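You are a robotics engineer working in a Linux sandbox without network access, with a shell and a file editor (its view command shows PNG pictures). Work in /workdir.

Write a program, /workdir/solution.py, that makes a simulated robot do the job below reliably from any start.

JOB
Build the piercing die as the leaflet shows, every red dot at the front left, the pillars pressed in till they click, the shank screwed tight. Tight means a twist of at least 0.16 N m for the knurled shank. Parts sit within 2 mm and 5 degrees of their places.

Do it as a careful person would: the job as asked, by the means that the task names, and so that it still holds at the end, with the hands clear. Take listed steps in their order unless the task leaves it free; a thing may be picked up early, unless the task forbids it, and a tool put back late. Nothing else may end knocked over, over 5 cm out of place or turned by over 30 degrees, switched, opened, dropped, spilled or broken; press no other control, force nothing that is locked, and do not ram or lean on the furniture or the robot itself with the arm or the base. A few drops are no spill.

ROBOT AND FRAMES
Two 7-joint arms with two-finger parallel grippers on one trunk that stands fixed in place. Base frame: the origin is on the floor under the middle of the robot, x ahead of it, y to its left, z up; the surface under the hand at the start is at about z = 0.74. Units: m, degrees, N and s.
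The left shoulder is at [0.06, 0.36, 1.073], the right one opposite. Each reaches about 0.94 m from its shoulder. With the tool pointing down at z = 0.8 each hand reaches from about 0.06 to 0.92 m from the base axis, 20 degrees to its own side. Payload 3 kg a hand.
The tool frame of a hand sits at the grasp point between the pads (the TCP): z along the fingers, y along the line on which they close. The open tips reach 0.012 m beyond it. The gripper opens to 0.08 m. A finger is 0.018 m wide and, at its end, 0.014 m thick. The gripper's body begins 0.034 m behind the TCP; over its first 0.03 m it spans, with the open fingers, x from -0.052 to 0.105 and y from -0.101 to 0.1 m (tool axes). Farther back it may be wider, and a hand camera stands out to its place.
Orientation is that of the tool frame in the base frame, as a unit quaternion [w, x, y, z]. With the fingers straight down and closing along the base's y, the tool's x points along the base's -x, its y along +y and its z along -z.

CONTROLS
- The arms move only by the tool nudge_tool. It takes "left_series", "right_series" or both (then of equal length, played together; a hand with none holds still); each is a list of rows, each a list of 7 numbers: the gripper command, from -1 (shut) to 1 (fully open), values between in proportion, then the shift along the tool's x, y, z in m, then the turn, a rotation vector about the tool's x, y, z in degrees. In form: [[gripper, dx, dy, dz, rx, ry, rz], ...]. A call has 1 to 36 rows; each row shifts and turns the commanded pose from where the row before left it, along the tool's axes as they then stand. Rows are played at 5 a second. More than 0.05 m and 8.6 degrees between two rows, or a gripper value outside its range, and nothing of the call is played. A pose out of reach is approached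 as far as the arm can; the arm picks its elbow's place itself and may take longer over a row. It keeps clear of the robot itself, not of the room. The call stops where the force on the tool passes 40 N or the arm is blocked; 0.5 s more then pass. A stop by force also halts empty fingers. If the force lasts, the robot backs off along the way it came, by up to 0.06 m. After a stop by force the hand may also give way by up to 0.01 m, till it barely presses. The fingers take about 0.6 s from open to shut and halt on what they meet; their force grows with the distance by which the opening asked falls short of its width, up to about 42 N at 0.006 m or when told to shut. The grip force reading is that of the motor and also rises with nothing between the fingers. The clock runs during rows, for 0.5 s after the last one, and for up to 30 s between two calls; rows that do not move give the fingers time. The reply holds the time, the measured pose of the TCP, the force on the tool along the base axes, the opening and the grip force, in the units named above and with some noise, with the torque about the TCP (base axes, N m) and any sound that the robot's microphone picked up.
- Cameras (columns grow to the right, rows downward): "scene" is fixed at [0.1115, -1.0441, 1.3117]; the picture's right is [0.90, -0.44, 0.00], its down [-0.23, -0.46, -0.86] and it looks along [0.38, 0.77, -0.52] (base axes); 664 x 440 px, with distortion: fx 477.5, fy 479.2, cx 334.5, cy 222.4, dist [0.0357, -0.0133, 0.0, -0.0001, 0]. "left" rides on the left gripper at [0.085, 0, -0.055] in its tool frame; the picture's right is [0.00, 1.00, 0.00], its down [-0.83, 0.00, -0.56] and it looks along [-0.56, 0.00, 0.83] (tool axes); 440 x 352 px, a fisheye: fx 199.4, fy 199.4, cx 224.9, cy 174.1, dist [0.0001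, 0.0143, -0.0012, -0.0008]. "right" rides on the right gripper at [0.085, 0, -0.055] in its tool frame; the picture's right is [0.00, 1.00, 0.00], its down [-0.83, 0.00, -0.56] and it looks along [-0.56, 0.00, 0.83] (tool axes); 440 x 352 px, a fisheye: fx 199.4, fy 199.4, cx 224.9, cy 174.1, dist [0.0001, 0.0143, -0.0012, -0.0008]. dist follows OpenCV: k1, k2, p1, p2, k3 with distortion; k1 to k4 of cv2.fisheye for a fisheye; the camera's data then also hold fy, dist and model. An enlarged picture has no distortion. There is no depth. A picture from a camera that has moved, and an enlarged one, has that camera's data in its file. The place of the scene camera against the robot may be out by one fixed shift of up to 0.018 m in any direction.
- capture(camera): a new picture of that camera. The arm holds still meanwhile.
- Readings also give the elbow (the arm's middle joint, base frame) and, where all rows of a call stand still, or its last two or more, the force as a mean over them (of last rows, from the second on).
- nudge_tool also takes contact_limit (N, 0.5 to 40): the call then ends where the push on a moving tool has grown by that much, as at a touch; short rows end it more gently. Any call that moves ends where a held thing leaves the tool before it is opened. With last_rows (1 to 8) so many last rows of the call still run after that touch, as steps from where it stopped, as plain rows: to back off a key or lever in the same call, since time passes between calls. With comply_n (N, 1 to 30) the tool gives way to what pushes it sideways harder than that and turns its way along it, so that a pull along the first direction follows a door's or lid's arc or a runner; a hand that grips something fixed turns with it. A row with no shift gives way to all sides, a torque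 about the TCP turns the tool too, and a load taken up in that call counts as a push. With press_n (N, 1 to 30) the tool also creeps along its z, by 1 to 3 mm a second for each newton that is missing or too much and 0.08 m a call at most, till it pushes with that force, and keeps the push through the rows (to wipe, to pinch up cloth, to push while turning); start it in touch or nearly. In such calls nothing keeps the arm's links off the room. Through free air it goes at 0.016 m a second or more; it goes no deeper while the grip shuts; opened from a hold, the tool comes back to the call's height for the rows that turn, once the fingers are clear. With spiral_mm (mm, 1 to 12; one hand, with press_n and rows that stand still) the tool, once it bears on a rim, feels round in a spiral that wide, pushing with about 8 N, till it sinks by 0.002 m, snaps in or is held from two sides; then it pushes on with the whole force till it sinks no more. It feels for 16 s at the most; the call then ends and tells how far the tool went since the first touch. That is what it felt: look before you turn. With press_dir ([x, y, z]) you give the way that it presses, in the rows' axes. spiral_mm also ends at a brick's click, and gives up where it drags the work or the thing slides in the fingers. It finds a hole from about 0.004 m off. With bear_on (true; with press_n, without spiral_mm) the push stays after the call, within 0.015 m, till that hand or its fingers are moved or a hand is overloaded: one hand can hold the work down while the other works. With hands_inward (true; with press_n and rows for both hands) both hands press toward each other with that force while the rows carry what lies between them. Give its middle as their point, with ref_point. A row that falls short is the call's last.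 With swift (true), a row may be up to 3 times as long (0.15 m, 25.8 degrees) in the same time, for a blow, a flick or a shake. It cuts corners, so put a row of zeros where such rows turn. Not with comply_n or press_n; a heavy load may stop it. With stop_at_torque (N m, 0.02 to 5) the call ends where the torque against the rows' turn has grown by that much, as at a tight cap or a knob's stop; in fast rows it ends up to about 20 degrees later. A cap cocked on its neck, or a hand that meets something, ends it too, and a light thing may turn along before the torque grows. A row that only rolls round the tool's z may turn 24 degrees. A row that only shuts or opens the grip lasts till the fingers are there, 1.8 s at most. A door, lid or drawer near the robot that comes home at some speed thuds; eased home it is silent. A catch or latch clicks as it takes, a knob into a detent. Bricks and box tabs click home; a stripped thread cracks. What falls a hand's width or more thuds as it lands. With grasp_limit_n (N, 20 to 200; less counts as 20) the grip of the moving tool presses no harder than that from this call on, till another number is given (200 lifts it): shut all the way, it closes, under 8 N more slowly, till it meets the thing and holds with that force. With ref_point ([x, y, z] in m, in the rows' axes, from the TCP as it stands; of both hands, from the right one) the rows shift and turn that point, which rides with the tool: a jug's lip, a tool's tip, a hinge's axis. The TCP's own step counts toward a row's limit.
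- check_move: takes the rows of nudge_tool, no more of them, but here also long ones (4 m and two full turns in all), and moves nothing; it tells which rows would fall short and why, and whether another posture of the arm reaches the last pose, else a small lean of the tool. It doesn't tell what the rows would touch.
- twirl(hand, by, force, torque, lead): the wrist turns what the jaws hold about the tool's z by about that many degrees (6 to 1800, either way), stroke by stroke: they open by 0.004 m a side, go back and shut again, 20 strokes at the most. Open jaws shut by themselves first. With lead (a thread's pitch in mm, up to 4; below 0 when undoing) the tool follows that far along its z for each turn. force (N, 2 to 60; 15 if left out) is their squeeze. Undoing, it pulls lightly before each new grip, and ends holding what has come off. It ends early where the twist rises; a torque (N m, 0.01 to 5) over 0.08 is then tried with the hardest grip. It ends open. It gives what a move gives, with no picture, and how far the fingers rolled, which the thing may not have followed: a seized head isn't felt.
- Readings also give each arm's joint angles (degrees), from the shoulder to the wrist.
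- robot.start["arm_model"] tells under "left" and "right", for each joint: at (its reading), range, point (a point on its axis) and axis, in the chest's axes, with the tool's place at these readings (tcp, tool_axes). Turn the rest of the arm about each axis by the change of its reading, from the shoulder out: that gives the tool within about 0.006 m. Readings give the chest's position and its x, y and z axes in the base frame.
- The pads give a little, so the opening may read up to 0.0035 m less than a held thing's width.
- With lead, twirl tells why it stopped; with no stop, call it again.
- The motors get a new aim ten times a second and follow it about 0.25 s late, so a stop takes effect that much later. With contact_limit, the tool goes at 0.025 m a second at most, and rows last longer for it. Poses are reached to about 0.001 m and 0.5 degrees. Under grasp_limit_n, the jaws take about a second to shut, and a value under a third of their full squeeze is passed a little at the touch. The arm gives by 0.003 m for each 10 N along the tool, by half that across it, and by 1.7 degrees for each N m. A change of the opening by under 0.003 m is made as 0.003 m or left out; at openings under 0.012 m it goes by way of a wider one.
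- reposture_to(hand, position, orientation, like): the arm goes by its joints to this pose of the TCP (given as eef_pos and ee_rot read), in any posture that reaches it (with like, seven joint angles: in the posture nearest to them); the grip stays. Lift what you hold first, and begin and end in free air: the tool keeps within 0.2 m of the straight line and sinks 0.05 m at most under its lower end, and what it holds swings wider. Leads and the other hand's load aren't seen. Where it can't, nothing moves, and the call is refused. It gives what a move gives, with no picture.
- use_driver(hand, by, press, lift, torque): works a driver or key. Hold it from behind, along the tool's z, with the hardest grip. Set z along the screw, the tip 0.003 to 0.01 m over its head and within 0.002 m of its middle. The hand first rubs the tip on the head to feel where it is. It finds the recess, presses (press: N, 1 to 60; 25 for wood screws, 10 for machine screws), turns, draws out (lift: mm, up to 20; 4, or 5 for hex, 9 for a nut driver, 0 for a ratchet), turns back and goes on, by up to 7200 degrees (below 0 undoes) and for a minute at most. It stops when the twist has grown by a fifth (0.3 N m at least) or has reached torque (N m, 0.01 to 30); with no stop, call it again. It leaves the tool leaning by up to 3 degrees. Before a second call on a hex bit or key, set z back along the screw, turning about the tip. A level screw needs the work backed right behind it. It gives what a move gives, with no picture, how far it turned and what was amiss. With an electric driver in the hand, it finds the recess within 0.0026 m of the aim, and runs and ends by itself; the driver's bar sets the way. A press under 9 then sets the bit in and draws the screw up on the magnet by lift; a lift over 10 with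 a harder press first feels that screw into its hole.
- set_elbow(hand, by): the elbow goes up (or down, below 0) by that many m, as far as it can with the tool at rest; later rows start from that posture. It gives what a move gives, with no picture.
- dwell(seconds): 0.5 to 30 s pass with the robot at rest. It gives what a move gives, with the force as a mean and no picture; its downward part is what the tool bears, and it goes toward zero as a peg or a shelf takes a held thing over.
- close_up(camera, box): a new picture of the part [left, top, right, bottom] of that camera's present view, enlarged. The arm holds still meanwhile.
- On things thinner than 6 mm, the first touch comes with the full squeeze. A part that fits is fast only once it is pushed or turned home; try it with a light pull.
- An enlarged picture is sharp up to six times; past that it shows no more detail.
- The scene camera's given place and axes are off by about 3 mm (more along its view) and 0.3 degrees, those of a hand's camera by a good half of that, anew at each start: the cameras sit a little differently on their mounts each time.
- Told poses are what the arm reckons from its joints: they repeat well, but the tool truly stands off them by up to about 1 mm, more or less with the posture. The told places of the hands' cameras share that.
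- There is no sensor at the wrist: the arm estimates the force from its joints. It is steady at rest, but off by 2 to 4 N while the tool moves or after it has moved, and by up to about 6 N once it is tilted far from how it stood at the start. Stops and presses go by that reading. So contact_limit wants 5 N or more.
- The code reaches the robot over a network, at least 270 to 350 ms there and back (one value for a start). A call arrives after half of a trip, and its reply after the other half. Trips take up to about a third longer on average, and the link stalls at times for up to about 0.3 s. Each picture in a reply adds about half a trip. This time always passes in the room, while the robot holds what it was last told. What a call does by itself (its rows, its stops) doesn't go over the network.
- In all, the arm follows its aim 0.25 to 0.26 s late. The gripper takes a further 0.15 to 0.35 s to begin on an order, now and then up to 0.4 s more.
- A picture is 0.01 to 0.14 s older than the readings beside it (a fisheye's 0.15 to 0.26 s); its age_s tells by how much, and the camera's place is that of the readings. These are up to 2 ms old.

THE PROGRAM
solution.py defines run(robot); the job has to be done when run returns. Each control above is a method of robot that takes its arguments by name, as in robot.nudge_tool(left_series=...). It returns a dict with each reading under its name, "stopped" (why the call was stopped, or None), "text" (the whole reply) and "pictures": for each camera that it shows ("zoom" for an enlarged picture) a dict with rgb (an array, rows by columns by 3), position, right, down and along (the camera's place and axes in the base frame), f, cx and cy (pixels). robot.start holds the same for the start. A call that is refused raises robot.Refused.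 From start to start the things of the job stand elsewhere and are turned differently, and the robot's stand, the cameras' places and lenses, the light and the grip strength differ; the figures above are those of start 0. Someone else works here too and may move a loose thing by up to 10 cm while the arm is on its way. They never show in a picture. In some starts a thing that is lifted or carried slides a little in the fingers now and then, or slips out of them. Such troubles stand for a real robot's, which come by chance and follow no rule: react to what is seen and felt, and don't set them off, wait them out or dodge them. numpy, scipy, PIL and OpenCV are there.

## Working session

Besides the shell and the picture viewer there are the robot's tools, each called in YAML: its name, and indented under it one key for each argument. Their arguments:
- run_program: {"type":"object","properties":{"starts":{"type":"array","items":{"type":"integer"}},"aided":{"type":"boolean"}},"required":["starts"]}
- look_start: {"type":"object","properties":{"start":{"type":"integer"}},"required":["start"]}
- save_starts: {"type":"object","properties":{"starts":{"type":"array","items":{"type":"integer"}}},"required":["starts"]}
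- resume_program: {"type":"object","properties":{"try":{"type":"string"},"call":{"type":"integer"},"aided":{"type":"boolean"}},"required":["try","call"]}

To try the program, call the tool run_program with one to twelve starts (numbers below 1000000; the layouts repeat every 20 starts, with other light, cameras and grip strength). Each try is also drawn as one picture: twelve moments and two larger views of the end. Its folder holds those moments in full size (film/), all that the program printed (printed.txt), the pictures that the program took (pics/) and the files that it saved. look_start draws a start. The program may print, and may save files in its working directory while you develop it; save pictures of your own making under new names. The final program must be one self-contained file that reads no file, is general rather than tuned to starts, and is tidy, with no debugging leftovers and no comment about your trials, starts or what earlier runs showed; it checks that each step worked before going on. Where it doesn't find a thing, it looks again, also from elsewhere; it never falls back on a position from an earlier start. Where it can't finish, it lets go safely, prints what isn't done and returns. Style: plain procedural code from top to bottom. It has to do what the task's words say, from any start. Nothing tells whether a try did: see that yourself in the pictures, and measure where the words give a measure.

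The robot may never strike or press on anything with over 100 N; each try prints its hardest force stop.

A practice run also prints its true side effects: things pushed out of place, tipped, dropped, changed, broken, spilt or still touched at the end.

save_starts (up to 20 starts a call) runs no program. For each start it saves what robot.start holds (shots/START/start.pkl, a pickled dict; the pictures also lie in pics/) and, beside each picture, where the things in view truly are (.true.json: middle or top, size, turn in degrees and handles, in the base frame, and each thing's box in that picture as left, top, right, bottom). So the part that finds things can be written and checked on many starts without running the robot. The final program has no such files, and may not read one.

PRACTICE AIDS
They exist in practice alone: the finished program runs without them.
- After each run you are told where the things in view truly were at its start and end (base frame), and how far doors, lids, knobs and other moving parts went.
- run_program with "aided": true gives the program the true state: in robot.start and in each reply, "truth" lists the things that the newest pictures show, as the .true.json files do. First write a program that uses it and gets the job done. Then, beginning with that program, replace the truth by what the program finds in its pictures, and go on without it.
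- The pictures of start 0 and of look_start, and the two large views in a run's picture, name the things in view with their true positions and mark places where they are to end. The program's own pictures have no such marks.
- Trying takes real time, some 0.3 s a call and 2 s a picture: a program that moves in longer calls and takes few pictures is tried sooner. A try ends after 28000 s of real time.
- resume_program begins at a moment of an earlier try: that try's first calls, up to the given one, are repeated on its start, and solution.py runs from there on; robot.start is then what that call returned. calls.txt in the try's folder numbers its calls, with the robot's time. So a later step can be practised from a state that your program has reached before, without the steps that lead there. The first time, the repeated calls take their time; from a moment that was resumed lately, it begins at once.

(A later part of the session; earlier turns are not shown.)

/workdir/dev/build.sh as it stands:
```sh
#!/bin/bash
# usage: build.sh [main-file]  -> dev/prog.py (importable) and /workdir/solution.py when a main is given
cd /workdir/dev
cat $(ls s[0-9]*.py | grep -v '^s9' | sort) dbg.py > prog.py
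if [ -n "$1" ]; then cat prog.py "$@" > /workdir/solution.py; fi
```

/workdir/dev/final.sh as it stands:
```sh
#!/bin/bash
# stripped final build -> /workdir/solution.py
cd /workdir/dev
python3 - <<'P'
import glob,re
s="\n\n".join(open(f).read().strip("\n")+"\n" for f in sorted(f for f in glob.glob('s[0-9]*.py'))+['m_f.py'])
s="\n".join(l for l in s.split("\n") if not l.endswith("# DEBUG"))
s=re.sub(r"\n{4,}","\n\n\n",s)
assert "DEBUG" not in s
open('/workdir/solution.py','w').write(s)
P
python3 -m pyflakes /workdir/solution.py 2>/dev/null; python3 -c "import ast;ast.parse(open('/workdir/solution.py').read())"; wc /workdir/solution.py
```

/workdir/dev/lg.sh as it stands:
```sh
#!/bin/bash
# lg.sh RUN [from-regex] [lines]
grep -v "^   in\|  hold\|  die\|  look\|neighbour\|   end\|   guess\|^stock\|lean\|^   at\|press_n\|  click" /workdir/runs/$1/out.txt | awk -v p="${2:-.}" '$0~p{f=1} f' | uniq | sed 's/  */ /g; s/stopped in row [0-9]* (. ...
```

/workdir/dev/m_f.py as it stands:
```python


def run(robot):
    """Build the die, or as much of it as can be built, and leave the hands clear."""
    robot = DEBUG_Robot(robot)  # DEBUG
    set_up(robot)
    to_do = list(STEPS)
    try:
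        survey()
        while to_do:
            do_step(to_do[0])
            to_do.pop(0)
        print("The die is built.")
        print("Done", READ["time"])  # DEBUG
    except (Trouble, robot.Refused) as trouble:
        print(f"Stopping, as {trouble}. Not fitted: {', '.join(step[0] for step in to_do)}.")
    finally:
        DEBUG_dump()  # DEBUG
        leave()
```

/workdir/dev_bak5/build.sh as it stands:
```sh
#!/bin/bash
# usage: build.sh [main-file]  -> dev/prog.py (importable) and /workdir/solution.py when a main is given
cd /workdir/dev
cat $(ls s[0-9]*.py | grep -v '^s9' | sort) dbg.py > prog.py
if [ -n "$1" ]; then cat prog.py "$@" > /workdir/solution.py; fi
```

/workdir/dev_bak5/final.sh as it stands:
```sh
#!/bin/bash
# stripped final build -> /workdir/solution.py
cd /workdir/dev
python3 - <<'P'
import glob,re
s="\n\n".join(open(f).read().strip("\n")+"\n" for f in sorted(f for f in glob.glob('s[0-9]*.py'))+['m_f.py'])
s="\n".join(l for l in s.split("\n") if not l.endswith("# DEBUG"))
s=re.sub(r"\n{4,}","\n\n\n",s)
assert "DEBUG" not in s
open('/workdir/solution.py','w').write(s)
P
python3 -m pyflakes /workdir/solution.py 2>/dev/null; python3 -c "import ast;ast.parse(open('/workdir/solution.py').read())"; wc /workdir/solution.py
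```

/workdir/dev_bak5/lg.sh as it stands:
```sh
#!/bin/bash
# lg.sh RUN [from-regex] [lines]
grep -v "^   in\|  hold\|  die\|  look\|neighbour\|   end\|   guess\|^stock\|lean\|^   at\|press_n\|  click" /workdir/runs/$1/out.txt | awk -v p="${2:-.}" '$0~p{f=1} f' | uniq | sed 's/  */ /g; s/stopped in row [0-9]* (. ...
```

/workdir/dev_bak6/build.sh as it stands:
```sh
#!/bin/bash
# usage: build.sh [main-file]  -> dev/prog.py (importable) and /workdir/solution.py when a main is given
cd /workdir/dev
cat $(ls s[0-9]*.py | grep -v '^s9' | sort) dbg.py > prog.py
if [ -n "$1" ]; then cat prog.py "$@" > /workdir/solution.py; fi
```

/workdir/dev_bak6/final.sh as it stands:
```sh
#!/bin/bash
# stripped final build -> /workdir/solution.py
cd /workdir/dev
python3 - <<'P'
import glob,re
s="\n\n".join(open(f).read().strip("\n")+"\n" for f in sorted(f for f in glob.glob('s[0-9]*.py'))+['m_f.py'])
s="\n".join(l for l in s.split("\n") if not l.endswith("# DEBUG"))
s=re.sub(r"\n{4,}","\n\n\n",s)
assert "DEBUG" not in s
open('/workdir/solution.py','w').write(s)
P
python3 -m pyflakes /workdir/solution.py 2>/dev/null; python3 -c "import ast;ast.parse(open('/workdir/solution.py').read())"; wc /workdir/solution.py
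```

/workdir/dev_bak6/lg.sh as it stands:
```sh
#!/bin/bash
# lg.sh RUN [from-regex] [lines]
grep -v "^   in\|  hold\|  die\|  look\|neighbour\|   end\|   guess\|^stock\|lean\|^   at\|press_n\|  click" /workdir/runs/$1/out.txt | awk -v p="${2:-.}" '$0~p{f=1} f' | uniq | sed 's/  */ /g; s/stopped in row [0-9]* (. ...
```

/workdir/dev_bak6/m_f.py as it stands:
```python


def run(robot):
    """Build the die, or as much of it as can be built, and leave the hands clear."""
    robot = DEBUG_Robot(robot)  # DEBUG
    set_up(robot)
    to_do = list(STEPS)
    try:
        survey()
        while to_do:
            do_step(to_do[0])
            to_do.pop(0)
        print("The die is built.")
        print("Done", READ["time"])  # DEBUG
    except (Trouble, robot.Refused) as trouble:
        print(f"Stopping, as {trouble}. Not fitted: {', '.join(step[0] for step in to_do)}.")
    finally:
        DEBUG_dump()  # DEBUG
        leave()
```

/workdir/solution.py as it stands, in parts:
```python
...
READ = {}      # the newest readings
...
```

run_program:
  starts: [700,701,703,705,706,707,714,715,716,718]

```text
start 700: the program ran to its end; ended at 1541 s after 734 calls; force stops 0; side effects: none; picture: runs/043_start700/film.png
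truly, at the start (base frame, m): dowel middle [0.565, 0.013, 0.775], turned -90.0 degrees; stop collar middle [0.423, 0.256, 0.755], turned 135.0 degrees; pillar spring middle [0.63, -0.477, 0.756], turned -127.0 degrees; dowel middle [0.565, -0.033, 0.775], turned -90.0 degrees; stop collar middle [0.392, -0.059, 0.755], turned 1.0 degrees; pillar spring middle [0.43, -0.678, 0.756], turned 24.0 degrees; small die button middle [0.387, -0.338, 0.753], turned -46.0 degrees; small punch middle [0.598, -0.692, 0.768], turned -162.0 degrees; medium die button middle [0.342, -0.349, 0.753], turned 123.0 degrees; medium punch middle [0.518, -0.39, 0.768], turned 0.0 degrees; large die button middle [0.321, -0.561, 0.753], turned -2.0 degrees; large punch middle [0.322, -0.263, 0.768], turned -40.0 degrees; die block middle [0.376, -0.145, 0.748], turned -164.0 degrees; stripper plate middle [0.377, 0.058, 0.744], turned 139.0 degrees; punch plate middle [0.385, -0.494, 0.745], turned -85.0 degrees; upper die shoe middle [0.462, -0.488, 0.756], turned -90.0 degrees
truly, at the end (base frame, m): dowel middle [0.536, -0.286, 0.766], turned -14.0 degrees; stop collar middle [0.525, -0.164, 0.779], turned 107.0 degrees; pillar spring middle [0.524, -0.316, 0.818], turned -109.0 degrees; dowel middle [0.51, -0.196, 0.766], turned -105.0 degrees; stop collar middle [0.525, -0.316, 0.779], turned -45.0 degrees; pillar spring middle [0.524, -0.164, 0.818], turned 100.0 degrees; small die button middle [0.524, -0.216, 0.777], turned -76.0 degrees; small punch middle [0.525, -0.216, 0.825], turned -86.0 degrees; medium die button middle [0.524, -0.24, 0.777], turned 139.0 degrees; medium punch middle [0.525, -0.24, 0.825], turned -5.0 degrees; large die button middle [0.525, -0.265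, 0.777], turned 133.0 degrees; large punch middle [0.525, -0.265, 0.825], turned -26.0 degrees; die block middle [0.525, -0.24, 0.772], turned -90.0 degrees; stripper plate middle [0.525, -0.24, 0.798], turned -90.0 degrees; punch plate middle [0.525, -0.24, 0.839], turned -90.0 degrees; upper die shoe middle [0.525, -0.24, 0.86], turned -90.0 degrees
Trying again, as the spring is not where it was.
The die is built.

start 701: the program ran to its end; ended at 4881 s after 2071 calls; force stops 1, the hardest at 40 N; side effects: none; picture: runs/043_start701/film.png
truly, at the start (base frame, m): dowel middle [0.615, 0.063, 0.775], turned -90.0 degrees; stop collar middle [0.7, -0.014, 0.755], turned -149.0 degrees; pillar spring middle [0.703, -0.68, 0.756], turned 122.0 degrees; dowel middle [0.615, 0.017, 0.775], turned -90.0 degrees; stop collar middle [0.612, 0.343, 0.755], turned 58.0 degrees; pillar spring middle [0.792, -0.473, 0.756], turned 80.0 degrees; small die button middle [0.473, -0.171, 0.753], turned 93.0 degrees; small punch middle [0.681, -0.062, 0.768], turned -172.0 degrees; medium die button middle [0.37, -0.497, 0.753], turned 87.0 degrees; medium punch middle [0.676, -0.155, 0.768], turned -177.0 degrees; large die button middle [0.45, -0.215, 0.753], turned -49.0 degrees; large punch middle [0.367, -0.446, 0.768], turned 114.0 degrees; die block middle [0.546, 0.039, 0.748], turned 93.0 degrees; stripper plate middle [0.415, -0.034, 0.744], turned -98.0 degrees; punch plate middle [0.425, -0.463, 0.745], turned -92.0 degrees; upper die shoe middle [0.51, -0.425, 0.756], turned -98.0 degrees
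truly, at the end (base frame, m): dowel middle [0.586, -0.236, 0.766], turned -16.0 degrees; stop collar middle [0.575, -0.113, 0.779], turned -162.0 degrees; pillar spring middle [0.575, -0.114, 0.818], turned -178.0 degrees; dowel middle [0.56, -0.146, 0.766], turned -90.0 degrees; stop collar middle [0.575, -0.266, 0.779], turned 13.0 degrees; pillar spring middle [0.574, -0.266, 0.818], turned 65.0 degrees; small die button middle [0.575, -0.166, 0.777], turned 78.0 degrees; small punch middle [0.465, 0.05, 0.768], turned -126.0 degrees; medium punch middle [0.676, -0.155, 0.768], turned -177.0 degrees; large die button middle [0.575, -0.215, 0.777], turned 26.0 degrees; large punch middle [0.367, -0.446, 0.768], turned 114.0 degrees; die block middle [0.575, -0.19, 0.772], turned -90.0 degrees; stripper plate middle [0.575, -0.19, 0.798], turned -90.0 degrees; punch plate middle [0.575, -0.19, 0.839], turned -90.0 degrees; upper die shoe middle [0.51, -0.425, 0.756], turned -98.0 degrees; guide pillar middle [0.575, -0.266, 0.811], turned -120.0 degrees
What was taken for the small punch is the medium punch.
Trying again, as the small punch is not where it was.
Trying again, as the small punch is not where it was.
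Trying again, as the small punch is not where it was.
Trying again, as the small punch is not where it was.
Trying again, as the small punch is not where it was.
Trying again, as the small punch is not where it was.
Trying again, as the small punch is not where it was.
Stopping, as the small punch could not be brought to its place. Not fitted: small punch, medium punch, large punch, upper shoe, shank.

start 703: the program ran to its end; ended at 1698 s after 838 calls; force stops 0; side effects: none; picture: runs/043_start703/film.png
truly, at the start (base frame, m): dowel middle [0.665, -0.037, 0.775], turned -90.0 degrees; stop collar middle [0.546, 0.102, 0.755], turned 42.0 degrees; pillar spring middle [0.468, -0.465, 0.756], turned -61.0 degrees; dowel middle [0.665, -0.083, 0.775], turned -90.0 degrees; stop collar middle [0.712, 0.141, 0.755], turned -79.0 degrees; pillar spring middle [0.504, -0.399, 0.756], turned 58.0 degrees; small die button middle [0.411, -0.03, 0.753], turned -68.0 degrees; small punch middle [0.456, -0.374, 0.768], turned -13.0 degrees; medium die button middle [0.444, -0.233, 0.753], turned 52.0 degrees; medium punch middle [0.545, -0.645, 0.768], turned 128.0 degrees; large die button middle [0.469, -0.076, 0.753], turned 165.0 degrees; large punch middle [0.75, -0.391, 0.768], turned 26.0 degrees; die block middle [0.542, -0.023, 0.748], turned -111.0 degrees; stripper plate middle [0.546, 0.212, 0.744], turned -176.0 degrees; punch plate middle [0.681, -0.816, 0.745], turned 156.0 degrees; upper die shoe middle [0.798, -0.63, 0.756], turned 71.0 degrees
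truly, at the end (base frame, m): dowel middle [0.636, -0.336, 0.766], turned -30.0 degrees; stop collar middle [0.625, -0.214, 0.779], turned 11.0 degrees; pillar spring middle [0.625, -0.366, 0.818], turned -31.0 degrees; dowel middle [0.61, -0.246, 0.766], turned -104.0 degrees; stop collar middle [0.625, -0.366, 0.779], turned -107.0 degrees; pillar spring middle [0.626, -0.213, 0.818], turned 71.0 degrees; small die button middle [0.624, -0.266, 0.777], turned 175.0 degrees; medium die button middle [0.625, -0.29, 0.777], turned 128.0 degrees; medium punch middle [0.625, -0.29, 0.825], turned -112.0 degrees; large die button middle [0.625, -0.315, 0.777], turned -135.0 degrees; large punch middle [0.625, -0.315, 0.825], turned 103.0 degrees; die block middle [0.625, -0.29, 0.772], turned -90.0 degrees; stripper plate middle [0.625, -0.29, 0.798], turned -90.0 degrees; punch plate middle [0.625, -0.29, 0.839], turned -90.0 degrees; upper die shoe middle [0.625, -0.29, 0.86], turned -90.0 degrees; guide pillar middle [0.625, -0.214, 0.811], turned -121.0 degrees
Trying again, as the small button slipped out of the right hand.
Trying again, as the punch plate slipped out of the right hand.
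Trying again, as the large punch has been moved.
The die is built.

start 705: the program ran to its end; ended at 1528 s after 737 calls; force stops 1, the hardest at 42 N; side effects: none; picture: runs/043_start705/film.png
truly, at the start (base frame, m): dowel middle [0.715, 0.013, 0.775], turned -90.0 degrees; stop collar middle [0.538, 0.076, 0.755], turned 103.0 degrees; pillar spring middle [0.683, -0.744, 0.756], turned -40.0 degrees; dowel middle [0.715, -0.033, 0.775], turned -90.0 degrees; stop collar middle [0.621, -0.086, 0.755], turned -176.0 degrees; pillar spring middle [0.532, -0.735, 0.756], turned 15.0 degrees; small die button middle [0.762, -0.377, 0.753], turned 158.0 degrees; small punch middle [0.79, -0.587, 0.768], turned -7.0 degrees; medium die button middle [0.477, -0.282, 0.753], turned 78.0 degrees; medium punch middle [0.579, -0.643, 0.768], turned -135.0 degrees; large die button middle [0.763, -0.259, 0.753], turned -18.0 degrees; large punch middle [0.488, -0.656, 0.768], turned 156.0 degrees; die block middle [0.504, 0.205, 0.748], turned -63.0 degrees; stripper plate middle [0.512, -0.096, 0.744], turned -80.0 degrees; punch plate middle [0.526, -0.479, 0.745], turned 96.0 degrees; upper die shoe middle [0.626, -0.515, 0.756], turned -97.0 degrees
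truly, at the end (base frame, m): dowel middle [0.686, -0.286, 0.766], turned -34.0 degrees; stop collar middle [0.675, -0.163, 0.779], turned 72.0 degrees; pillar spring middle [0.674, -0.164, 0.818], turned 3.0 degrees; dowel middle [0.66, -0.196, 0.766], turned -106.0 degrees; stop collar middle [0.676, -0.316, 0.779], turned 108.0 degrees; pillar spring middle [0.675, -0.316, 0.818], turned 75.0 degrees; small die button middle [0.675, -0.216, 0.777], turned 171.0 degrees; small punch middle [0.675, -0.216, 0.825], turned 56.0 degrees; medium die button middle [0.675, -0.24, 0.777], turned 153.0 degrees; large die button middle [0.675, -0.265, 0.777], turned 56.0 degrees; die block middle [0.675, -0.24, 0.772], turned -90.0 degrees; stripper plate middle [0.675, -0.24, 0.798], turned -90.0 degrees; punch plate middle [0.675, -0.24, 0.839], turned -90.0 degrees; upper die shoe middle [0.675, -0.24, 0.86], turned -90.0 degrees; guide pillar middle [0.675, -0.316, 0.811], turned -121.0 degrees; guide pillar middle [0.675, -0.164, 0.811], turned -121.0 degrees
Trying again, as the dowel slipped out of the right hand.
The die is built.

start 706: the program ran to its end; ended at 1496 s after 734 calls; force stops 0; side effects: none; picture: runs/043_start706/film.png
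truly, at the start (base frame, m): dowel middle [0.565, -0.037, 0.775], turned -90.0 degrees; stop collar middle [0.426, -0.267, 0.755], turned 137.0 degrees; pillar spring middle [0.36, -0.346, 0.756], turned 151.0 degrees; dowel middle [0.565, -0.083, 0.775], turned -90.0 degrees; stop collar middle [0.652, 0.136, 0.755], turned 143.0 degrees; pillar spring middle [0.644, -0.72, 0.756], turned -135.0 degrees; small die button middle [0.314, -0.255, 0.753], turned -104.0 degrees; small punch middle [0.512, -0.675, 0.768], turned 32.0 degrees; medium die button middle [0.612, -0.508, 0.753], turned -85.0 degrees; medium punch middle [0.629, -0.783, 0.768], turned 102.0 degrees; large die button middle [0.342, -0.033, 0.753], turned 130.0 degrees; large punch middle [0.354, -0.747, 0.768], turned 29.0 degrees; die block middle [0.451, -0.095, 0.748], turned -16.0 degrees; stripper plate middle [0.399, 0.066, 0.744], turned 154.0 degrees; punch plate middle [0.377, -0.604, 0.745], turned 86.0 degrees; upper die shoe middle [0.474, -0.541, 0.756], turned -99.0 degrees
truly, at the end (base frame, m): stop collar middle [0.525, -0.214, 0.779], turned 137.0 degrees; pillar spring middle [0.526, -0.366, 0.818], turned 151.0 degrees; dowel middle [0.51, -0.246, 0.766], turned -105.0 degrees; stop collar middle [0.525, -0.366, 0.779], turned 68.0 degrees; pillar spring middle [0.524, -0.214, 0.818], turned -46.0 degrees; small punch middle [0.525, -0.266, 0.825], turned 101.0 degrees; medium punch middle [0.525, -0.29, 0.825], turned -142.0 degrees; large punch middle [0.525, -0.315, 0.825], turned 1.0 degrees; die block middle [0.525, -0.29, 0.772], turned -90.0 degrees; stripper plate middle [0.526, -0.29, 0.798], turned -90.0 degrees; punch plate middle [0.525, -0.29, 0.839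], turned -90.0 degrees; upper die shoe middle [0.525, -0.29, 0.86], turned -90.0 degrees; guide pillar middle [0.525, -0.214, 0.811], turned -120.0 degrees; guide pillar middle [0.525, -0.366, 0.811], turned -121.0 degrees; knurled shank middle [0.525, -0.29, 0.892], turned -35.0 degrees
Trying again, as the upper shoe slipped out of the right hand.
The die is built.

start 707: the program ran to its end; ended at 1541 s after 737 calls; force stops 1, the hardest at 43 N; side effects: none; picture: runs/043_start707/film.png
truly, at the start (base frame, m): dowel middle [0.715, 0.063, 0.775], turned -90.0 degrees; stop collar middle [0.553, 0.112, 0.755], turned -37.0 degrees; pillar spring middle [0.502, -0.214, 0.756], turned 81.0 degrees; dowel middle [0.715, 0.017, 0.775], turned -90.0 degrees; stop collar middle [0.847, 0.22, 0.755], turned -66.0 degrees; pillar spring middle [0.498, -0.585, 0.756], turned -145.0 degrees; small die button middle [0.79, -0.092, 0.753], turned -92.0 degrees; small punch middle [0.808, -0.171, 0.768], turned -153.0 degrees; medium die button middle [0.763, -0.237, 0.753], turned 163.0 degrees; medium punch middle [0.568, -0.75, 0.768], turned -21.0 degrees; large die button middle [0.643, -0.025, 0.753], turned -26.0 degrees; large punch middle [0.674, -0.451, 0.768], turned -13.0 degrees; die block middle [0.565, 0.22, 0.748], turned -32.0 degrees; stripper plate middle [0.513, -0.04, 0.744], turned -135.0 degrees; punch plate middle [0.523, -0.406, 0.745], turned -91.0 degrees; upper die shoe middle [0.606, -0.435, 0.756], turned -87.0 degrees
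truly, at the end (base frame, m): dowel middle [0.686, -0.236, 0.766], turned -121.0 degrees; stop collar middle [0.675, -0.114, 0.779], turned -67.0 degrees; pillar spring middle [0.674, -0.266, 0.818], turned 83.0 degrees; dowel middle [0.66, -0.146, 0.766], turned -106.0 degrees; stop collar middle [0.675, -0.266, 0.779], turned -141.0 degrees; pillar spring middle [0.674, -0.115, 0.818], turned -100.0 degrees; small die button middle [0.675, -0.167, 0.777], turned -60.0 degrees; small punch middle [0.675, -0.166, 0.826], turned 102.0 degrees; medium die button middle [0.675, -0.191, 0.777], turned -106.0 degrees; medium punch middle [0.675, -0.19, 0.826], turned 114.0 degrees; large die button middle [0.676, -0.215, 0.777], turned 38.0 degrees; large punch middle [0.675, -0.215, 0.826], turned 78.0 degrees; die block middle [0.675, -0.19, 0.772], turned -90.0 degrees; stripper plate middle [0.675, -0.19, 0.798], turned -90.0 degrees; punch plate middle [0.675, -0.19, 0.839], turned -90.0 degrees; upper die shoe middle [0.675, -0.19, 0.86], turned -90.0 degrees
Trying again, as the large button is not where it was.
The die is built.

start 714: the program ran to its end; ended at 1520 s after 736 calls; force stops 0; side effects: none; picture: runs/043_start714/film.png
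truly, at the start (base frame, m): dowel middle [0.665, 0.113, 0.775], turned -90.0 degrees; stop collar middle [0.446, 0.276, 0.755], turned 57.0 degrees; pillar spring middle [0.449, -0.456, 0.756], turned -84.0 degrees; dowel middle [0.665, 0.067, 0.775], turned -90.0 degrees; stop collar middle [0.586, 0.234, 0.755], turned -60.0 degrees; pillar spring middle [0.488, -0.549, 0.756], turned 98.0 degrees; small die button middle [0.744, -0.066, 0.753], turned -139.0 degrees; small punch middle [0.664, -0.587, 0.768], turned -134.0 degrees; medium die button middle [0.494, -0.449, 0.753], turned -173.0 degrees; medium punch middle [0.711, -0.557, 0.768], turned 138.0 degrees; large die button middle [0.418, -0.331, 0.753], turned 0.0 degrees; large punch middle [0.596, -0.572, 0.768], turned 34.0 degrees; die block middle [0.568, 0.127, 0.748], turned -76.0 degrees; stripper plate middle [0.459, 0.087, 0.744], turned 89.0 degrees; punch plate middle [0.486, -0.281, 0.745], turned -92.0 degrees; upper die shoe middle [0.576, -0.393, 0.756], turned -101.0 degrees
truly, at the end (base frame, m): dowel middle [0.636, -0.186, 0.766], turned -16.0 degrees; stop collar middle [0.625, -0.064, 0.779], turned 26.0 degrees; pillar spring middle [0.624, -0.217, 0.818], turned -55.0 degrees; dowel middle [0.61, -0.096, 0.766], turned -90.0 degrees; stop collar middle [0.625, -0.216, 0.779], turned -91.0 degrees; pillar spring middle [0.624, -0.064, 0.818], turned 158.0 degrees; small die button middle [0.625, -0.117, 0.777], turned -138.0 degrees; small punch middle [0.625, -0.117, 0.826], turned -74.0 degrees; medium punch middle [0.625, -0.14, 0.826], turned -117.0 degrees; large punch middle [0.625, -0.166, 0.826], turned 139.0 degrees; die block middle [0.625, -0.14, 0.772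], turned -90.0 degrees; stripper plate middle [0.625, -0.14, 0.798], turned -90.0 degrees; punch plate middle [0.625, -0.14, 0.839], turned -90.0 degrees; upper die shoe middle [0.625, -0.14, 0.86], turned -90.0 degrees; guide pillar middle [0.625, -0.216, 0.811], turned -121.0 degrees; guide pillar middle [0.625, -0.064, 0.811], turned -75.0 degrees
Trying again, as the collar is not where it was.
The die is built.

start 715: the program ran to its end; ended at 1395 s after 709 calls; force stops 0; side effects: none; picture: runs/043_start715/film.png
truly, at the start (base frame, m): dowel middle [0.615, 0.113, 0.775], turned -90.0 degrees; stop collar middle [0.68, 0.039, 0.755], turned 91.0 degrees; pillar spring middle [0.565, -0.627, 0.756], turned -60.0 degrees; dowel middle [0.615, 0.067, 0.775], turned -90.0 degrees; stop collar middle [0.456, 0.212, 0.755], turned -172.0 degrees; pillar spring middle [0.559, -0.292, 0.756], turned -14.0 degrees; small die button middle [0.51, 0.022, 0.753], turned 21.0 degrees; small punch middle [0.655, -0.261, 0.768], turned -7.0 degrees; medium die button middle [0.683, -0.367, 0.753], turned 119.0 degrees; medium punch middle [0.661, -0.485, 0.768], turned -170.0 degrees; large die button middle [0.669, -0.12, 0.753], turned 67.0 degrees; large punch middle [0.768, -0.501, 0.768], turned 21.0 degrees; die block middle [0.455, 0.33, 0.748], turned 23.0 degrees; stripper plate middle [0.44, 0.121, 0.744], turned 157.0 degrees; punch plate middle [0.406, -0.228, 0.745], turned 78.0 degrees; upper die shoe middle [0.515, -0.425, 0.756], turned 80.0 degrees
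truly, at the end (base frame, m): dowel middle [0.586, -0.186, 0.766], turned -17.0 degrees; stop collar middle [0.575, -0.216, 0.779], turned 90.0 degrees; pillar spring middle [0.576, -0.063, 0.818], turned -2.0 degrees; dowel middle [0.56, -0.096, 0.766], turned -105.0 degrees; stop collar middle [0.575, -0.063, 0.779], turned 157.0 degrees; pillar spring middle [0.574, -0.216, 0.818], turned -74.0 degrees; small die button middle [0.575, -0.115, 0.777], turned 7.0 degrees; small punch middle [0.576, -0.116, 0.825], turned 38.0 degrees; medium die button middle [0.575, -0.14, 0.777], turned -121.0 degrees; medium punch middle [0.575, -0.14, 0.825], turned -80.0 degrees; large die button middle [0.575, -0.164, 0.777], turned 142.0 degrees; large punch middle [0.575, -0.165, 0.825], turned 126.0 degrees; die block middle [0.575, -0.139, 0.772], turned -90.0 degrees; stripper plate middle [0.575, -0.14, 0.798], turned -90.0 degrees; punch plate middle [0.575, -0.14, 0.839], turned -90.0 degrees; upper die shoe middle [0.575, -0.14, 0.86], turned -90.0 degrees
The die is built.

start 716: the program ran to its end; ended at 1542 s after 747 calls; force stops 0; side effects: none; picture: runs/043_start716/film.png
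truly, at the start (base frame, m): dowel middle [0.565, 0.163, 0.775], turned -90.0 degrees; stop collar middle [0.33, -0.046, 0.755], turned 170.0 degrees; pillar spring middle [0.375, -0.517, 0.756], turned 29.0 degrees; dowel middle [0.565, 0.117, 0.775], turned -90.0 degrees; stop collar middle [0.643, 0.077, 0.755], turned 141.0 degrees; pillar spring middle [0.442, -0.535, 0.756], turned 55.0 degrees; small die button middle [0.396, 0.11, 0.753], turned -84.0 degrees; small punch middle [0.524, -0.237, 0.768], turned 174.0 degrees; medium die button middle [0.423, -0.212, 0.753], turned -20.0 degrees; medium punch middle [0.606, -0.441, 0.768], turned -137.0 degrees; large die button middle [0.399, -0.141, 0.753], turned -7.0 degrees; large punch middle [0.62, -0.239, 0.768], turned -13.0 degrees; die block middle [0.617, 0.402, 0.748], turned 166.0 degrees; stripper plate middle [0.436, 0.256, 0.744], turned -135.0 degrees; punch plate middle [0.358, -0.378, 0.745], turned -102.0 degrees; upper die shoe middle [0.472, -0.366, 0.756], turned -85.0 degrees
truly, at the end (base frame, m): dowel middle [0.536, -0.136, 0.766], turned -74.0 degrees; stop collar middle [0.525, -0.166, 0.779], turned 140.0 degrees; pillar spring middle [0.524, -0.166, 0.818], turned 89.0 degrees; dowel middle [0.51, -0.046, 0.766], turned -105.0 degrees; stop collar middle [0.525, -0.014, 0.779], turned 141.0 degrees; pillar spring middle [0.525, -0.014, 0.818], turned 114.0 degrees; small die button middle [0.526, -0.066, 0.777], turned -113.0 degrees; small punch middle [0.525, -0.066, 0.826], turned 113.0 degrees; medium punch middle [0.525, -0.09, 0.825], turned -47.0 degrees; large punch middle [0.525, -0.115, 0.825], turned 62.0 degrees; die block middle [0.526, -0.09, 0.772],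 turned -90.0 degrees; stripper plate middle [0.525, -0.09, 0.798], turned -90.0 degrees; punch plate middle [0.525, -0.09, 0.839], turned -90.0 degrees; upper die shoe middle [0.525, -0.09, 0.86], turned -90.0 degrees; guide pillar middle [0.525, -0.166, 0.811], turned -121.0 degrees; guide pillar middle [0.525, -0.014, 0.811], turned -104.0 degrees
Trying again, as the medium button is not where it was.
The die is built.

start 718: the program ran to its end; ended at 1460 s after 716 calls; force stops 0; side effects: none; picture: runs/043_start718/film.png
truly, at the start (base frame, m): dowel middle [0.615, 0.013, 0.775], turned -90.0 degrees; stop collar middle [0.433, -0.189, 0.755], turned 16.0 degrees; pillar spring middle [0.401, -0.693, 0.756], turned -170.0 degrees; dowel middle [0.615, -0.033, 0.775], turned -90.0 degrees; stop collar middle [0.692, -0.104, 0.755], turned -106.0 degrees; pillar spring middle [0.413, -0.577, 0.756], turned 97.0 degrees; small die button middle [0.513, -0.064, 0.753], turned 13.0 degrees; small punch middle [0.678, -0.382, 0.768], turned 72.0 degrees; medium die button middle [0.427, -0.251, 0.753], turned 109.0 degrees; medium punch middle [0.736, -0.699, 0.768], turned -131.0 degrees; large die button middle [0.349, -0.356, 0.753], turned 118.0 degrees; large punch middle [0.659, -0.267, 0.768], turned 161.0 degrees; die block middle [0.801, 0.091, 0.748], turned -109.0 degrees; stripper plate middle [0.481, 0.12, 0.744], turned 81.0 degrees; punch plate middle [0.405, -0.403, 0.745], turned 90.0 degrees; upper die shoe middle [0.518, -0.482, 0.756], turned -91.0 degrees
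truly, at the end (base frame, m): dowel middle [0.586, -0.286, 0.766], turned -15.0 degrees; stop collar middle [0.575, -0.316, 0.779], turned -14.0 degrees; pillar spring middle [0.575, -0.164, 0.818], turned -111.0 degrees; dowel middle [0.56, -0.196, 0.766], turned -105.0 degrees; stop collar middle [0.575, -0.164, 0.779], turned -105.0 degrees; pillar spring middle [0.574, -0.316, 0.818], turned 128.0 degrees; small die button middle [0.575, -0.215, 0.777], turned -2.0 degrees; small punch middle [0.575, -0.216, 0.825], turned 117.0 degrees; medium die button middle [0.574, -0.239, 0.777], turned 158.0 degrees; medium punch middle [0.575, -0.24, 0.826], turned -12.0 degrees; large punch middle [0.575, -0.265, 0.826], turned 85.0 degrees; die block middle [0.575, -0.24, 0.772], turned -90.0 degrees; stripper plate middle [0.575, -0.239, 0.798], turned -90.0 degrees; punch plate middle [0.575, -0.24, 0.839], turned -90.0 degrees; upper die shoe middle [0.575, -0.24, 0.86], turned -90.0 degrees; guide pillar middle [0.575, -0.164, 0.811], turned -120.0 degrees
The die is built.
```

```bash
cd /workdir/runs/043_start701; cat printed.txt; ls pics | wc -l; ls pics | sed -n '1,6p'; sed -n '1,5p;500,520p' calls.txt; md5sum /workdir/solution.py; for s in 701 705 707; do grep -n -i "force\|stop" ../043_start$s/calls.txt | head -3; done
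```

```text
What was taken for the small punch is the medium punch.
Trying again, as the small punch is not where it was.
Trying again, as the small punch is not where it was.
Trying again, as the small punch is not where it was.
Trying again, as the small punch is not where it was.
Trying again, as the small punch is not where it was.
Trying again, as the small punch is not where it was.
Trying again, as the small punch is not where it was.
Stopping, as the small punch could not be brought to its place. Not fitted: small punch, medium punch, large punch, upper shoe, shank.
1916
000_left.json
000_left.png
000_right.json
000_right.png
000_scene.json
000_scene.png
1 1.7 s nudge_tool
2 3.1 s nudge_tool
3 7.8 s nudge_tool
4 10.1 s nudge_tool
5 10.5 s close_up
500 958.8 s nudge_tool
501 960.5 s nudge_tool
502 962.3 s nudge_tool
503 964.4 s nudge_tool
504 964.8 s close_up
505 967.0 s nudge_tool
506 967.4 s close_up
507 975.0 s nudge_tool
508 975.4 s close_up
509 975.9 s close_up
510 979.5 s nudge_tool
511 979.8 s close_up
512 982.0 s nudge_tool
513 983.9 s nudge_tool
514 984.2 s close_up
515 986.1 s nudge_tool
516 993.1 s nudge_tool
517 993.5 s close_up
518 994.0 s close_up
519 995.9 s nudge_tool
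520 996.3 s close_up
fc09900cd4c3926d67095d858a08475f  /workdir/solution.py
```

View /workdir/runs/043_start701/film.png

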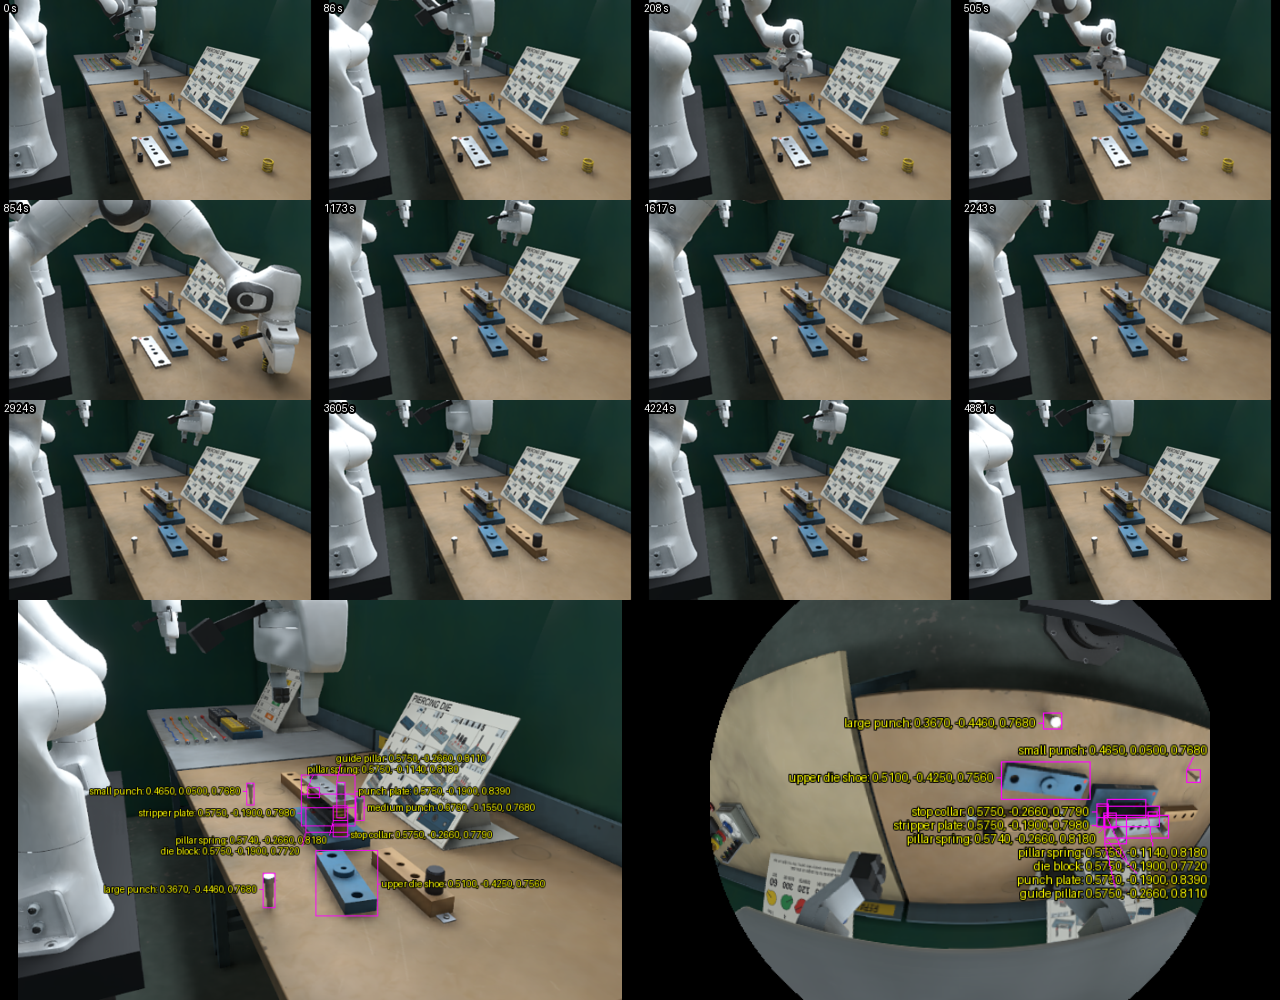

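```bash
cd /workdir/dev; cp ../solution.py ../final_043.py; cat > /tmp/stop.py <<'E'
_go=go_on_with
def go_on_with(step):
    if READ["time"]>1700 or step[0]=="upper shoe": raise SystemError
    return _go(step)
_run=run
def run(robot):
    try: _run(robot)
    except SystemError: pass
E
./build.sh m_f.py /tmp/stop.py; tail -12 ../solution.py
```

```text
        print(f"Stopping, as {trouble}. Not fitted: {', '.join(step[0] for step in to_do)}.")
    finally:
        DEBUG_dump()  # DEBUG
        leave()
_go=go_on_with
def go_on_with(step):
    if READ["time"]>1700 or step[0]=="upper shoe": raise SystemError
    return _go(step)
_run=run
def run(robot):
    try: _run(robot)
    except SystemError: pass
```

run_program:
  starts: [701,705,707]

```text
start 701: the program ran to its end; ended at 1281 s after 683 calls; force stops 0; side effects: none; picture: runs/044_start701/film.png
truly, at the start (base frame, m): dowel middle [0.615, 0.063, 0.775], turned -90.0 degrees; stop collar middle [0.7, -0.014, 0.755], turned -149.0 degrees; pillar spring middle [0.703, -0.68, 0.756], turned 122.0 degrees; dowel middle [0.615, 0.017, 0.775], turned -90.0 degrees; stop collar middle [0.612, 0.343, 0.755], turned 58.0 degrees; pillar spring middle [0.792, -0.473, 0.756], turned 80.0 degrees; small die button middle [0.473, -0.171, 0.753], turned 93.0 degrees; small punch middle [0.681, -0.062, 0.768], turned -172.0 degrees; medium die button middle [0.37, -0.497, 0.753], turned 87.0 degrees; medium punch middle [0.676, -0.155, 0.768], turned -177.0 degrees; large die button middle [0.45, -0.215, 0.753], turned -49.0 degrees; large punch middle [0.367, -0.446, 0.768], turned 114.0 degrees; die block middle [0.546, 0.039, 0.748], turned 93.0 degrees; stripper plate middle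 [0.415, -0.034, 0.744], turned -98.0 degrees; punch plate middle [0.425, -0.463, 0.745], turned -92.0 degrees; upper die shoe middle [0.51, -0.425, 0.756], turned -98.0 degrees
truly, at the end (base frame, m): dowel middle [0.586, -0.236, 0.766], turned -16.0 degrees; stop collar middle [0.575, -0.114, 0.779], turned -166.0 degrees; pillar spring middle [0.574, -0.114, 0.818], turned -178.0 degrees; dowel middle [0.56, -0.146, 0.766], turned -90.0 degrees; stop collar middle [0.575, -0.266, 0.779], turned 13.0 degrees; pillar spring middle [0.575, -0.265, 0.818], turned 64.0 degrees; small die button middle [0.575, -0.166, 0.777], turned 66.0 degrees; small punch middle [0.574, -0.166, 0.826], turned -125.0 degrees; medium punch middle [0.575, -0.19, 0.826], turned 107.0 degrees; large die button middle [0.575, -0.215, 0.777], turned 25.0 degrees; large punch middle [0.574, -0.215, 0.826], turned -142.0 degrees; die block middle [0.575, -0.19, 0.772], turned -90.0 degrees; stripper plate middle [0.575, -0.19, 0.798], turned -90.0 degrees; punch plate middle [0.575, -0.19, 0.839], turned -90.0 degrees; upper die shoe middle [0.51, -0.425, 0.756], turned -98.0 degrees; guide pillar middle [0.575, -0.266, 0.811], turned -120.0 degrees
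Trying again, as the small button is not where it was.

start 705: the program ran to its end; ended at 1262 s after 677 calls; force stops 0; side effects: none; picture: runs/044_start705/film.png
truly, at the start (base frame, m): dowel middle [0.715, 0.013, 0.775], turned -90.0 degrees; stop collar middle [0.538, 0.076, 0.755], turned 103.0 degrees; pillar spring middle [0.683, -0.744, 0.756], turned -40.0 degrees; dowel middle [0.715, -0.033, 0.775], turned -90.0 degrees; stop collar middle [0.621, -0.086, 0.755], turned -176.0 degrees; pillar spring middle [0.532, -0.735, 0.756], turned 15.0 degrees; small die button middle [0.762, -0.377, 0.753], turned 158.0 degrees; small punch middle [0.79, -0.587, 0.768], turned -7.0 degrees; medium die button middle [0.477, -0.282, 0.753], turned 78.0 degrees; medium punch middle [0.579, -0.643, 0.768], turned -135.0 degrees; large die button middle [0.763, -0.259, 0.753], turned -18.0 degrees; large punch middle [0.488, -0.656, 0.768], turned 156.0 degrees; die block middle [0.504, 0.205, 0.748], turned -63.0 degrees; stripper plate middle [0.512, -0.096, 0.744], turned -80.0 degrees; punch plate middle [0.526, -0.479, 0.745], turned 96.0 degrees; upper die shoe middle [0.626, -0.515, 0.756], turned -97.0 degrees
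truly, at the end (base frame, m): dowel middle [0.687, -0.286, 0.766], turned -34.0 degrees; stop collar middle [0.675, -0.164, 0.779], turned 73.0 degrees; pillar spring middle [0.676, -0.163, 0.818], turned 4.0 degrees; dowel middle [0.66, -0.196, 0.766], turned -108.0 degrees; stop collar middle [0.675, -0.316, 0.779], turned 106.0 degrees; pillar spring middle [0.675, -0.315, 0.818], turned 75.0 degrees; small die button middle [0.675, -0.216, 0.777], turned 174.0 degrees; small punch middle [0.676, -0.216, 0.826], turned 53.0 degrees; medium die button middle [0.675, -0.24, 0.777], turned 155.0 degrees; medium punch middle [0.676, -0.239, 0.826], turned -19.0 degrees; large die button middle [0.676, -0.265, 0.777], turned 56.0 degrees; large punch middle [0.675, -0.265, 0.826], turned -83.0 degrees; die block middle [0.675, -0.24, 0.772], turned -90.0 degrees; stripper plate middle [0.675, -0.239, 0.798], turned -90.0 degrees; punch plate middle [0.676, -0.24, 0.839], turned -90.0 degrees; upper die shoe middle [0.626, -0.515, 0.756], turned -97.0 degrees
Trying again, as the dowel slipped out of the right hand.
Trying again, as the dowel did not go in.

start 707: the program ran to its end; ended at 1338 s after 680 calls; force stops 1, the hardest at 41 N; side effects: none; picture: runs/044_start707/film.png
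truly, at the start (base frame, m): dowel middle [0.715, 0.063, 0.775], turned -90.0 degrees; stop collar middle [0.553, 0.112, 0.755], turned -37.0 degrees; pillar spring middle [0.502, -0.214, 0.756], turned 81.0 degrees; dowel middle [0.715, 0.017, 0.775], turned -90.0 degrees; stop collar middle [0.847, 0.22, 0.755], turned -66.0 degrees; pillar spring middle [0.498, -0.585, 0.756], turned -145.0 degrees; small die button middle [0.79, -0.092, 0.753], turned -92.0 degrees; small punch middle [0.808, -0.171, 0.768], turned -153.0 degrees; medium die button middle [0.763, -0.237, 0.753], turned 163.0 degrees; medium punch middle [0.568, -0.75, 0.768], turned -21.0 degrees; large die button middle [0.643, -0.025, 0.753], turned -26.0 degrees; large punch middle [0.674, -0.451, 0.768], turned -13.0 degrees; die block middle [0.565, 0.22, 0.748], turned -32.0 degrees; stripper plate middle [0.513, -0.04, 0.744], turned -135.0 degrees; punch plate middle [0.523, -0.406, 0.745], turned -91.0 degrees; upper die shoe middle [0.606, -0.435, 0.756], turned -87.0 degrees
truly, at the end (base frame, m): dowel middle [0.686, -0.236, 0.766], turned -119.0 degrees; stop collar middle [0.674, -0.114, 0.779], turned -63.0 degrees; pillar spring middle [0.674, -0.266, 0.818], turned 84.0 degrees; dowel middle [0.66, -0.146, 0.766], turned -106.0 degrees; stop collar middle [0.675, -0.266, 0.779], turned -93.0 degrees; pillar spring middle [0.675, -0.113, 0.818], turned -99.0 degrees; small die button middle [0.674, -0.166, 0.777], turned -60.0 degrees; small punch middle [0.675, -0.166, 0.826], turned 70.0 degrees; medium die button middle [0.675, -0.191, 0.777], turned -135.0 degrees; medium punch middle [0.674, -0.19, 0.826], turned 100.0 degrees; large die button middle [0.675,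 -0.216, 0.777], turned 35.0 degrees; large punch middle [0.675, -0.215, 0.826], turned 78.0 degrees; die block middle [0.675, -0.19, 0.772], turned -90.0 degrees; stripper plate middle [0.675, -0.189, 0.798], turned -90.0 degrees; punch plate middle [0.675, -0.19, 0.839], turned -90.0 degrees; upper die shoe middle [0.606, -0.435, 0.756], turned -87.0 degrees
Trying again, as the small punch slipped out of the right hand.
```

```bash
cd /workdir/dev; ./final.sh; grep -v "^   in\|guess\|neighb" ../runs/044_start701/out.txt | grep -A9 "take small punch\|take medium punch" | cut -c1-170; grep "passed its limit" ../runs/044_*/moves.txt | cut -c1-80; ./lg.sh 044_start705 "take dowel" 30 170; grep "^stock" ../runs/044_start701/out.txt | cut -c1-1200
```

```text
  2340  14549 112347 /workdir/solution.py
take small punch right cost 0.7 grip [ 0.  0. 50.] pitch -0 yaw -0 gap 34 t=1090 pic 181
  size [1.18, 0.1, 0.08]
  look 0.51 [-1.07  0.36  0.18  0.    0.    0.  ]
  size [0.98, 0.08, 0.05]
  look 0.49 [ 0.04 -0.16 -0.01  0.    0.    0.  ]
  hold 0.5 [-0.16 -0.13 -0.15 -0.36 -0.05 -0.  ] 0.0152
put ('small punch', -24, 0, 58, 104) right 45 0.01 1109.7 185
  hold 0.62 [ 0.04 -0.02  0.07 -0.19 -0.15 -0.  ] 0.0152
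  die 0.59 [ 0.49 -0.35  0.11  0.    0.   -0.03]
  hold 0.61 [ 0.03 -0.03  0.04 -0.01  0.06 -0.  ] 0.0152
--
take medium punch right cost 1.2 grip [ 0.  0. 50.] pitch -0 yaw 165 gap 36 t=1155 pic 191
  size [0.21, 0.76, 0.11]
  look 0.4 [ 0.74 -0.51  0.06  0.    0.    0.  ]
  size [0.19, 0.72, 0.09]
  look 0.4 [-0.14  0.12  0.27  0.    0.    0.  ]
  hold 0.43 [-0.19 -0.14  0.17 -0.05 -0.01 -0.  ] 0.0172
put ('medium punch', 0, 0, 58, 104) right 90 0.01 1173.7 194
  hold 0.63 [ 0.14 -0.   -0.03 -0.01 -0.04 -0.  ] 0.0172
  die 0.66 [ 0.04 -0.35 -0.07  0.    0.   -0.21]
  hold 0.64 [ 0.01 -0.04  0.04  0.   -0.03  0.  ] 0.0168
../runs/044_start707/moves.txt:637.1 right {} err [-0.5 -0.5 23. ] [-0.2 -0.4  0
take dowel right cost 2.8 grip [ 0. 0. 24.] pitch -0 yaw 30 gap 30 t=198 pic 40
 234.0 right {} err [ 0. 0.1 -0.6] [ 0.2 -0.1 -0.2] F [-1.1, -0.9, -0.1] w 0.0 q [32 51 -7 80 7 50 -7]  the held thing left the tool; {}
Trying again, as the dowel slipped out of the right hand.
 inspect [713. -33. 775.] [0.74] 245.1
 search dowel 0.74 [713.78 -32.45 761.18 0. 0. 30. ] 
take dowel right cost 2.7 grip [ 0. 0. 24.] pitch -0 yaw 30 gap 30 t=245 pic 47
put ('dowel', -44, -15, 12, 24) right 15 0.002 263.7 51
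 after dowel 0.63 [ 0.02 -0.06 0.04]
take dowel right cost 3.1 grip [ 0. 0. 24.] pitch -0 yaw -60 gap 30 t=291 pic 57
put ('dowel', 46, 11, 12, 24) right 0 0.0 310.8 61
Trying again, as the dowel did not go in.
put ('dowel', 46, 11, 12, 24) right 0 0.0 337.2 65
 slid? 0.15 0.6 [ 0.77 -0.01 12.32 0.01 0.35 0. ]
 after dowel 0.68 [-0.08 -0. 0.1 ]
take die block right cost 0.3 grip [ 0. 0. 14.] pitch -0 yaw 117 gap 72 t=369 pic 71
 dot [ True True] [ 0.5 -0.08]
put ('die block', 0, 0, 24, 40) right 90 0.0 385.6 74
 after die block 0.7 [0.29 0.26 0.56]
take small button right cost 0.6 grip [ 0. 0. 20.] pitch -0 yaw -0 gap 32 t=420 pic 80
 size [0.98, 0.1, 0.09]
 size [0.89, 0.16, 0.1]
put ('small button', -24, 0, 24, 40) right 15 0.01 438.3 84
 after small button 0.73 [-0.68 0.16 0.46]
take medium button right cost 0.9 grip [ 0. 0. 20.] pitch -0 yaw 15 gap 35 t=465 pic 90
 size [0.28, 1.13, 0.13]
 size [0.29, 0.94, 0.1]
put ('medium button', 0, 0, 24, 40) right 90 0.01 481.2 94
 after medium button 0.77 [-0.19 -0.06 0.51]
take large button right cost 0.8 grip [ 0. 0. 20.] pitch -0 yaw 15 gap 38 t=508 pic 100
 size [0.24, 0.2, 0.95]
stock [] [('lower shoe', [0.575, -0.189], 0.58), ('leaflet', [0.769, -0.164], np.float32(0.86)), ('punch plate', [0.426, -0.462], 0.68), ('die block', [0.546, 0.039], 0.67), ('upper shoe', [0.511, -0.424], 0.62), ('stripper plate', [0.415, -0.034], 0.55), ('collar', [0.701, -0.014], 0.59), ('collar', [0.612, 0.343], 0.58), ('spring', [0.703, -0.679], 0.51), ('spring', [0.793, -0.473], 0.5), ('shank', [0.616, -0.548], 0.69), ('pillar', [0.615, 0.173], 0.5), ('pillar', [0.615, 0.117], 0.48), ('rack', [0.616, -0.474], 0.75), ('rack', [0.615, 0.095], 0.7), ('dowel', [0.616, 0.017], 0.61), ('dowel', [0.616, 0.063], 0.58), ('large button', [0.451, -0.214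], 0.63), ('small button', [0.474, -0.17], 0.62), ('medium button', [0.37, -0.496], 0.62), ('medium punch', [0.677, -0.154], 0.59), ('small punch', [0.682, -0.062], 0.59), ('large punch', [0.367, -0.445], 0.51)]
```

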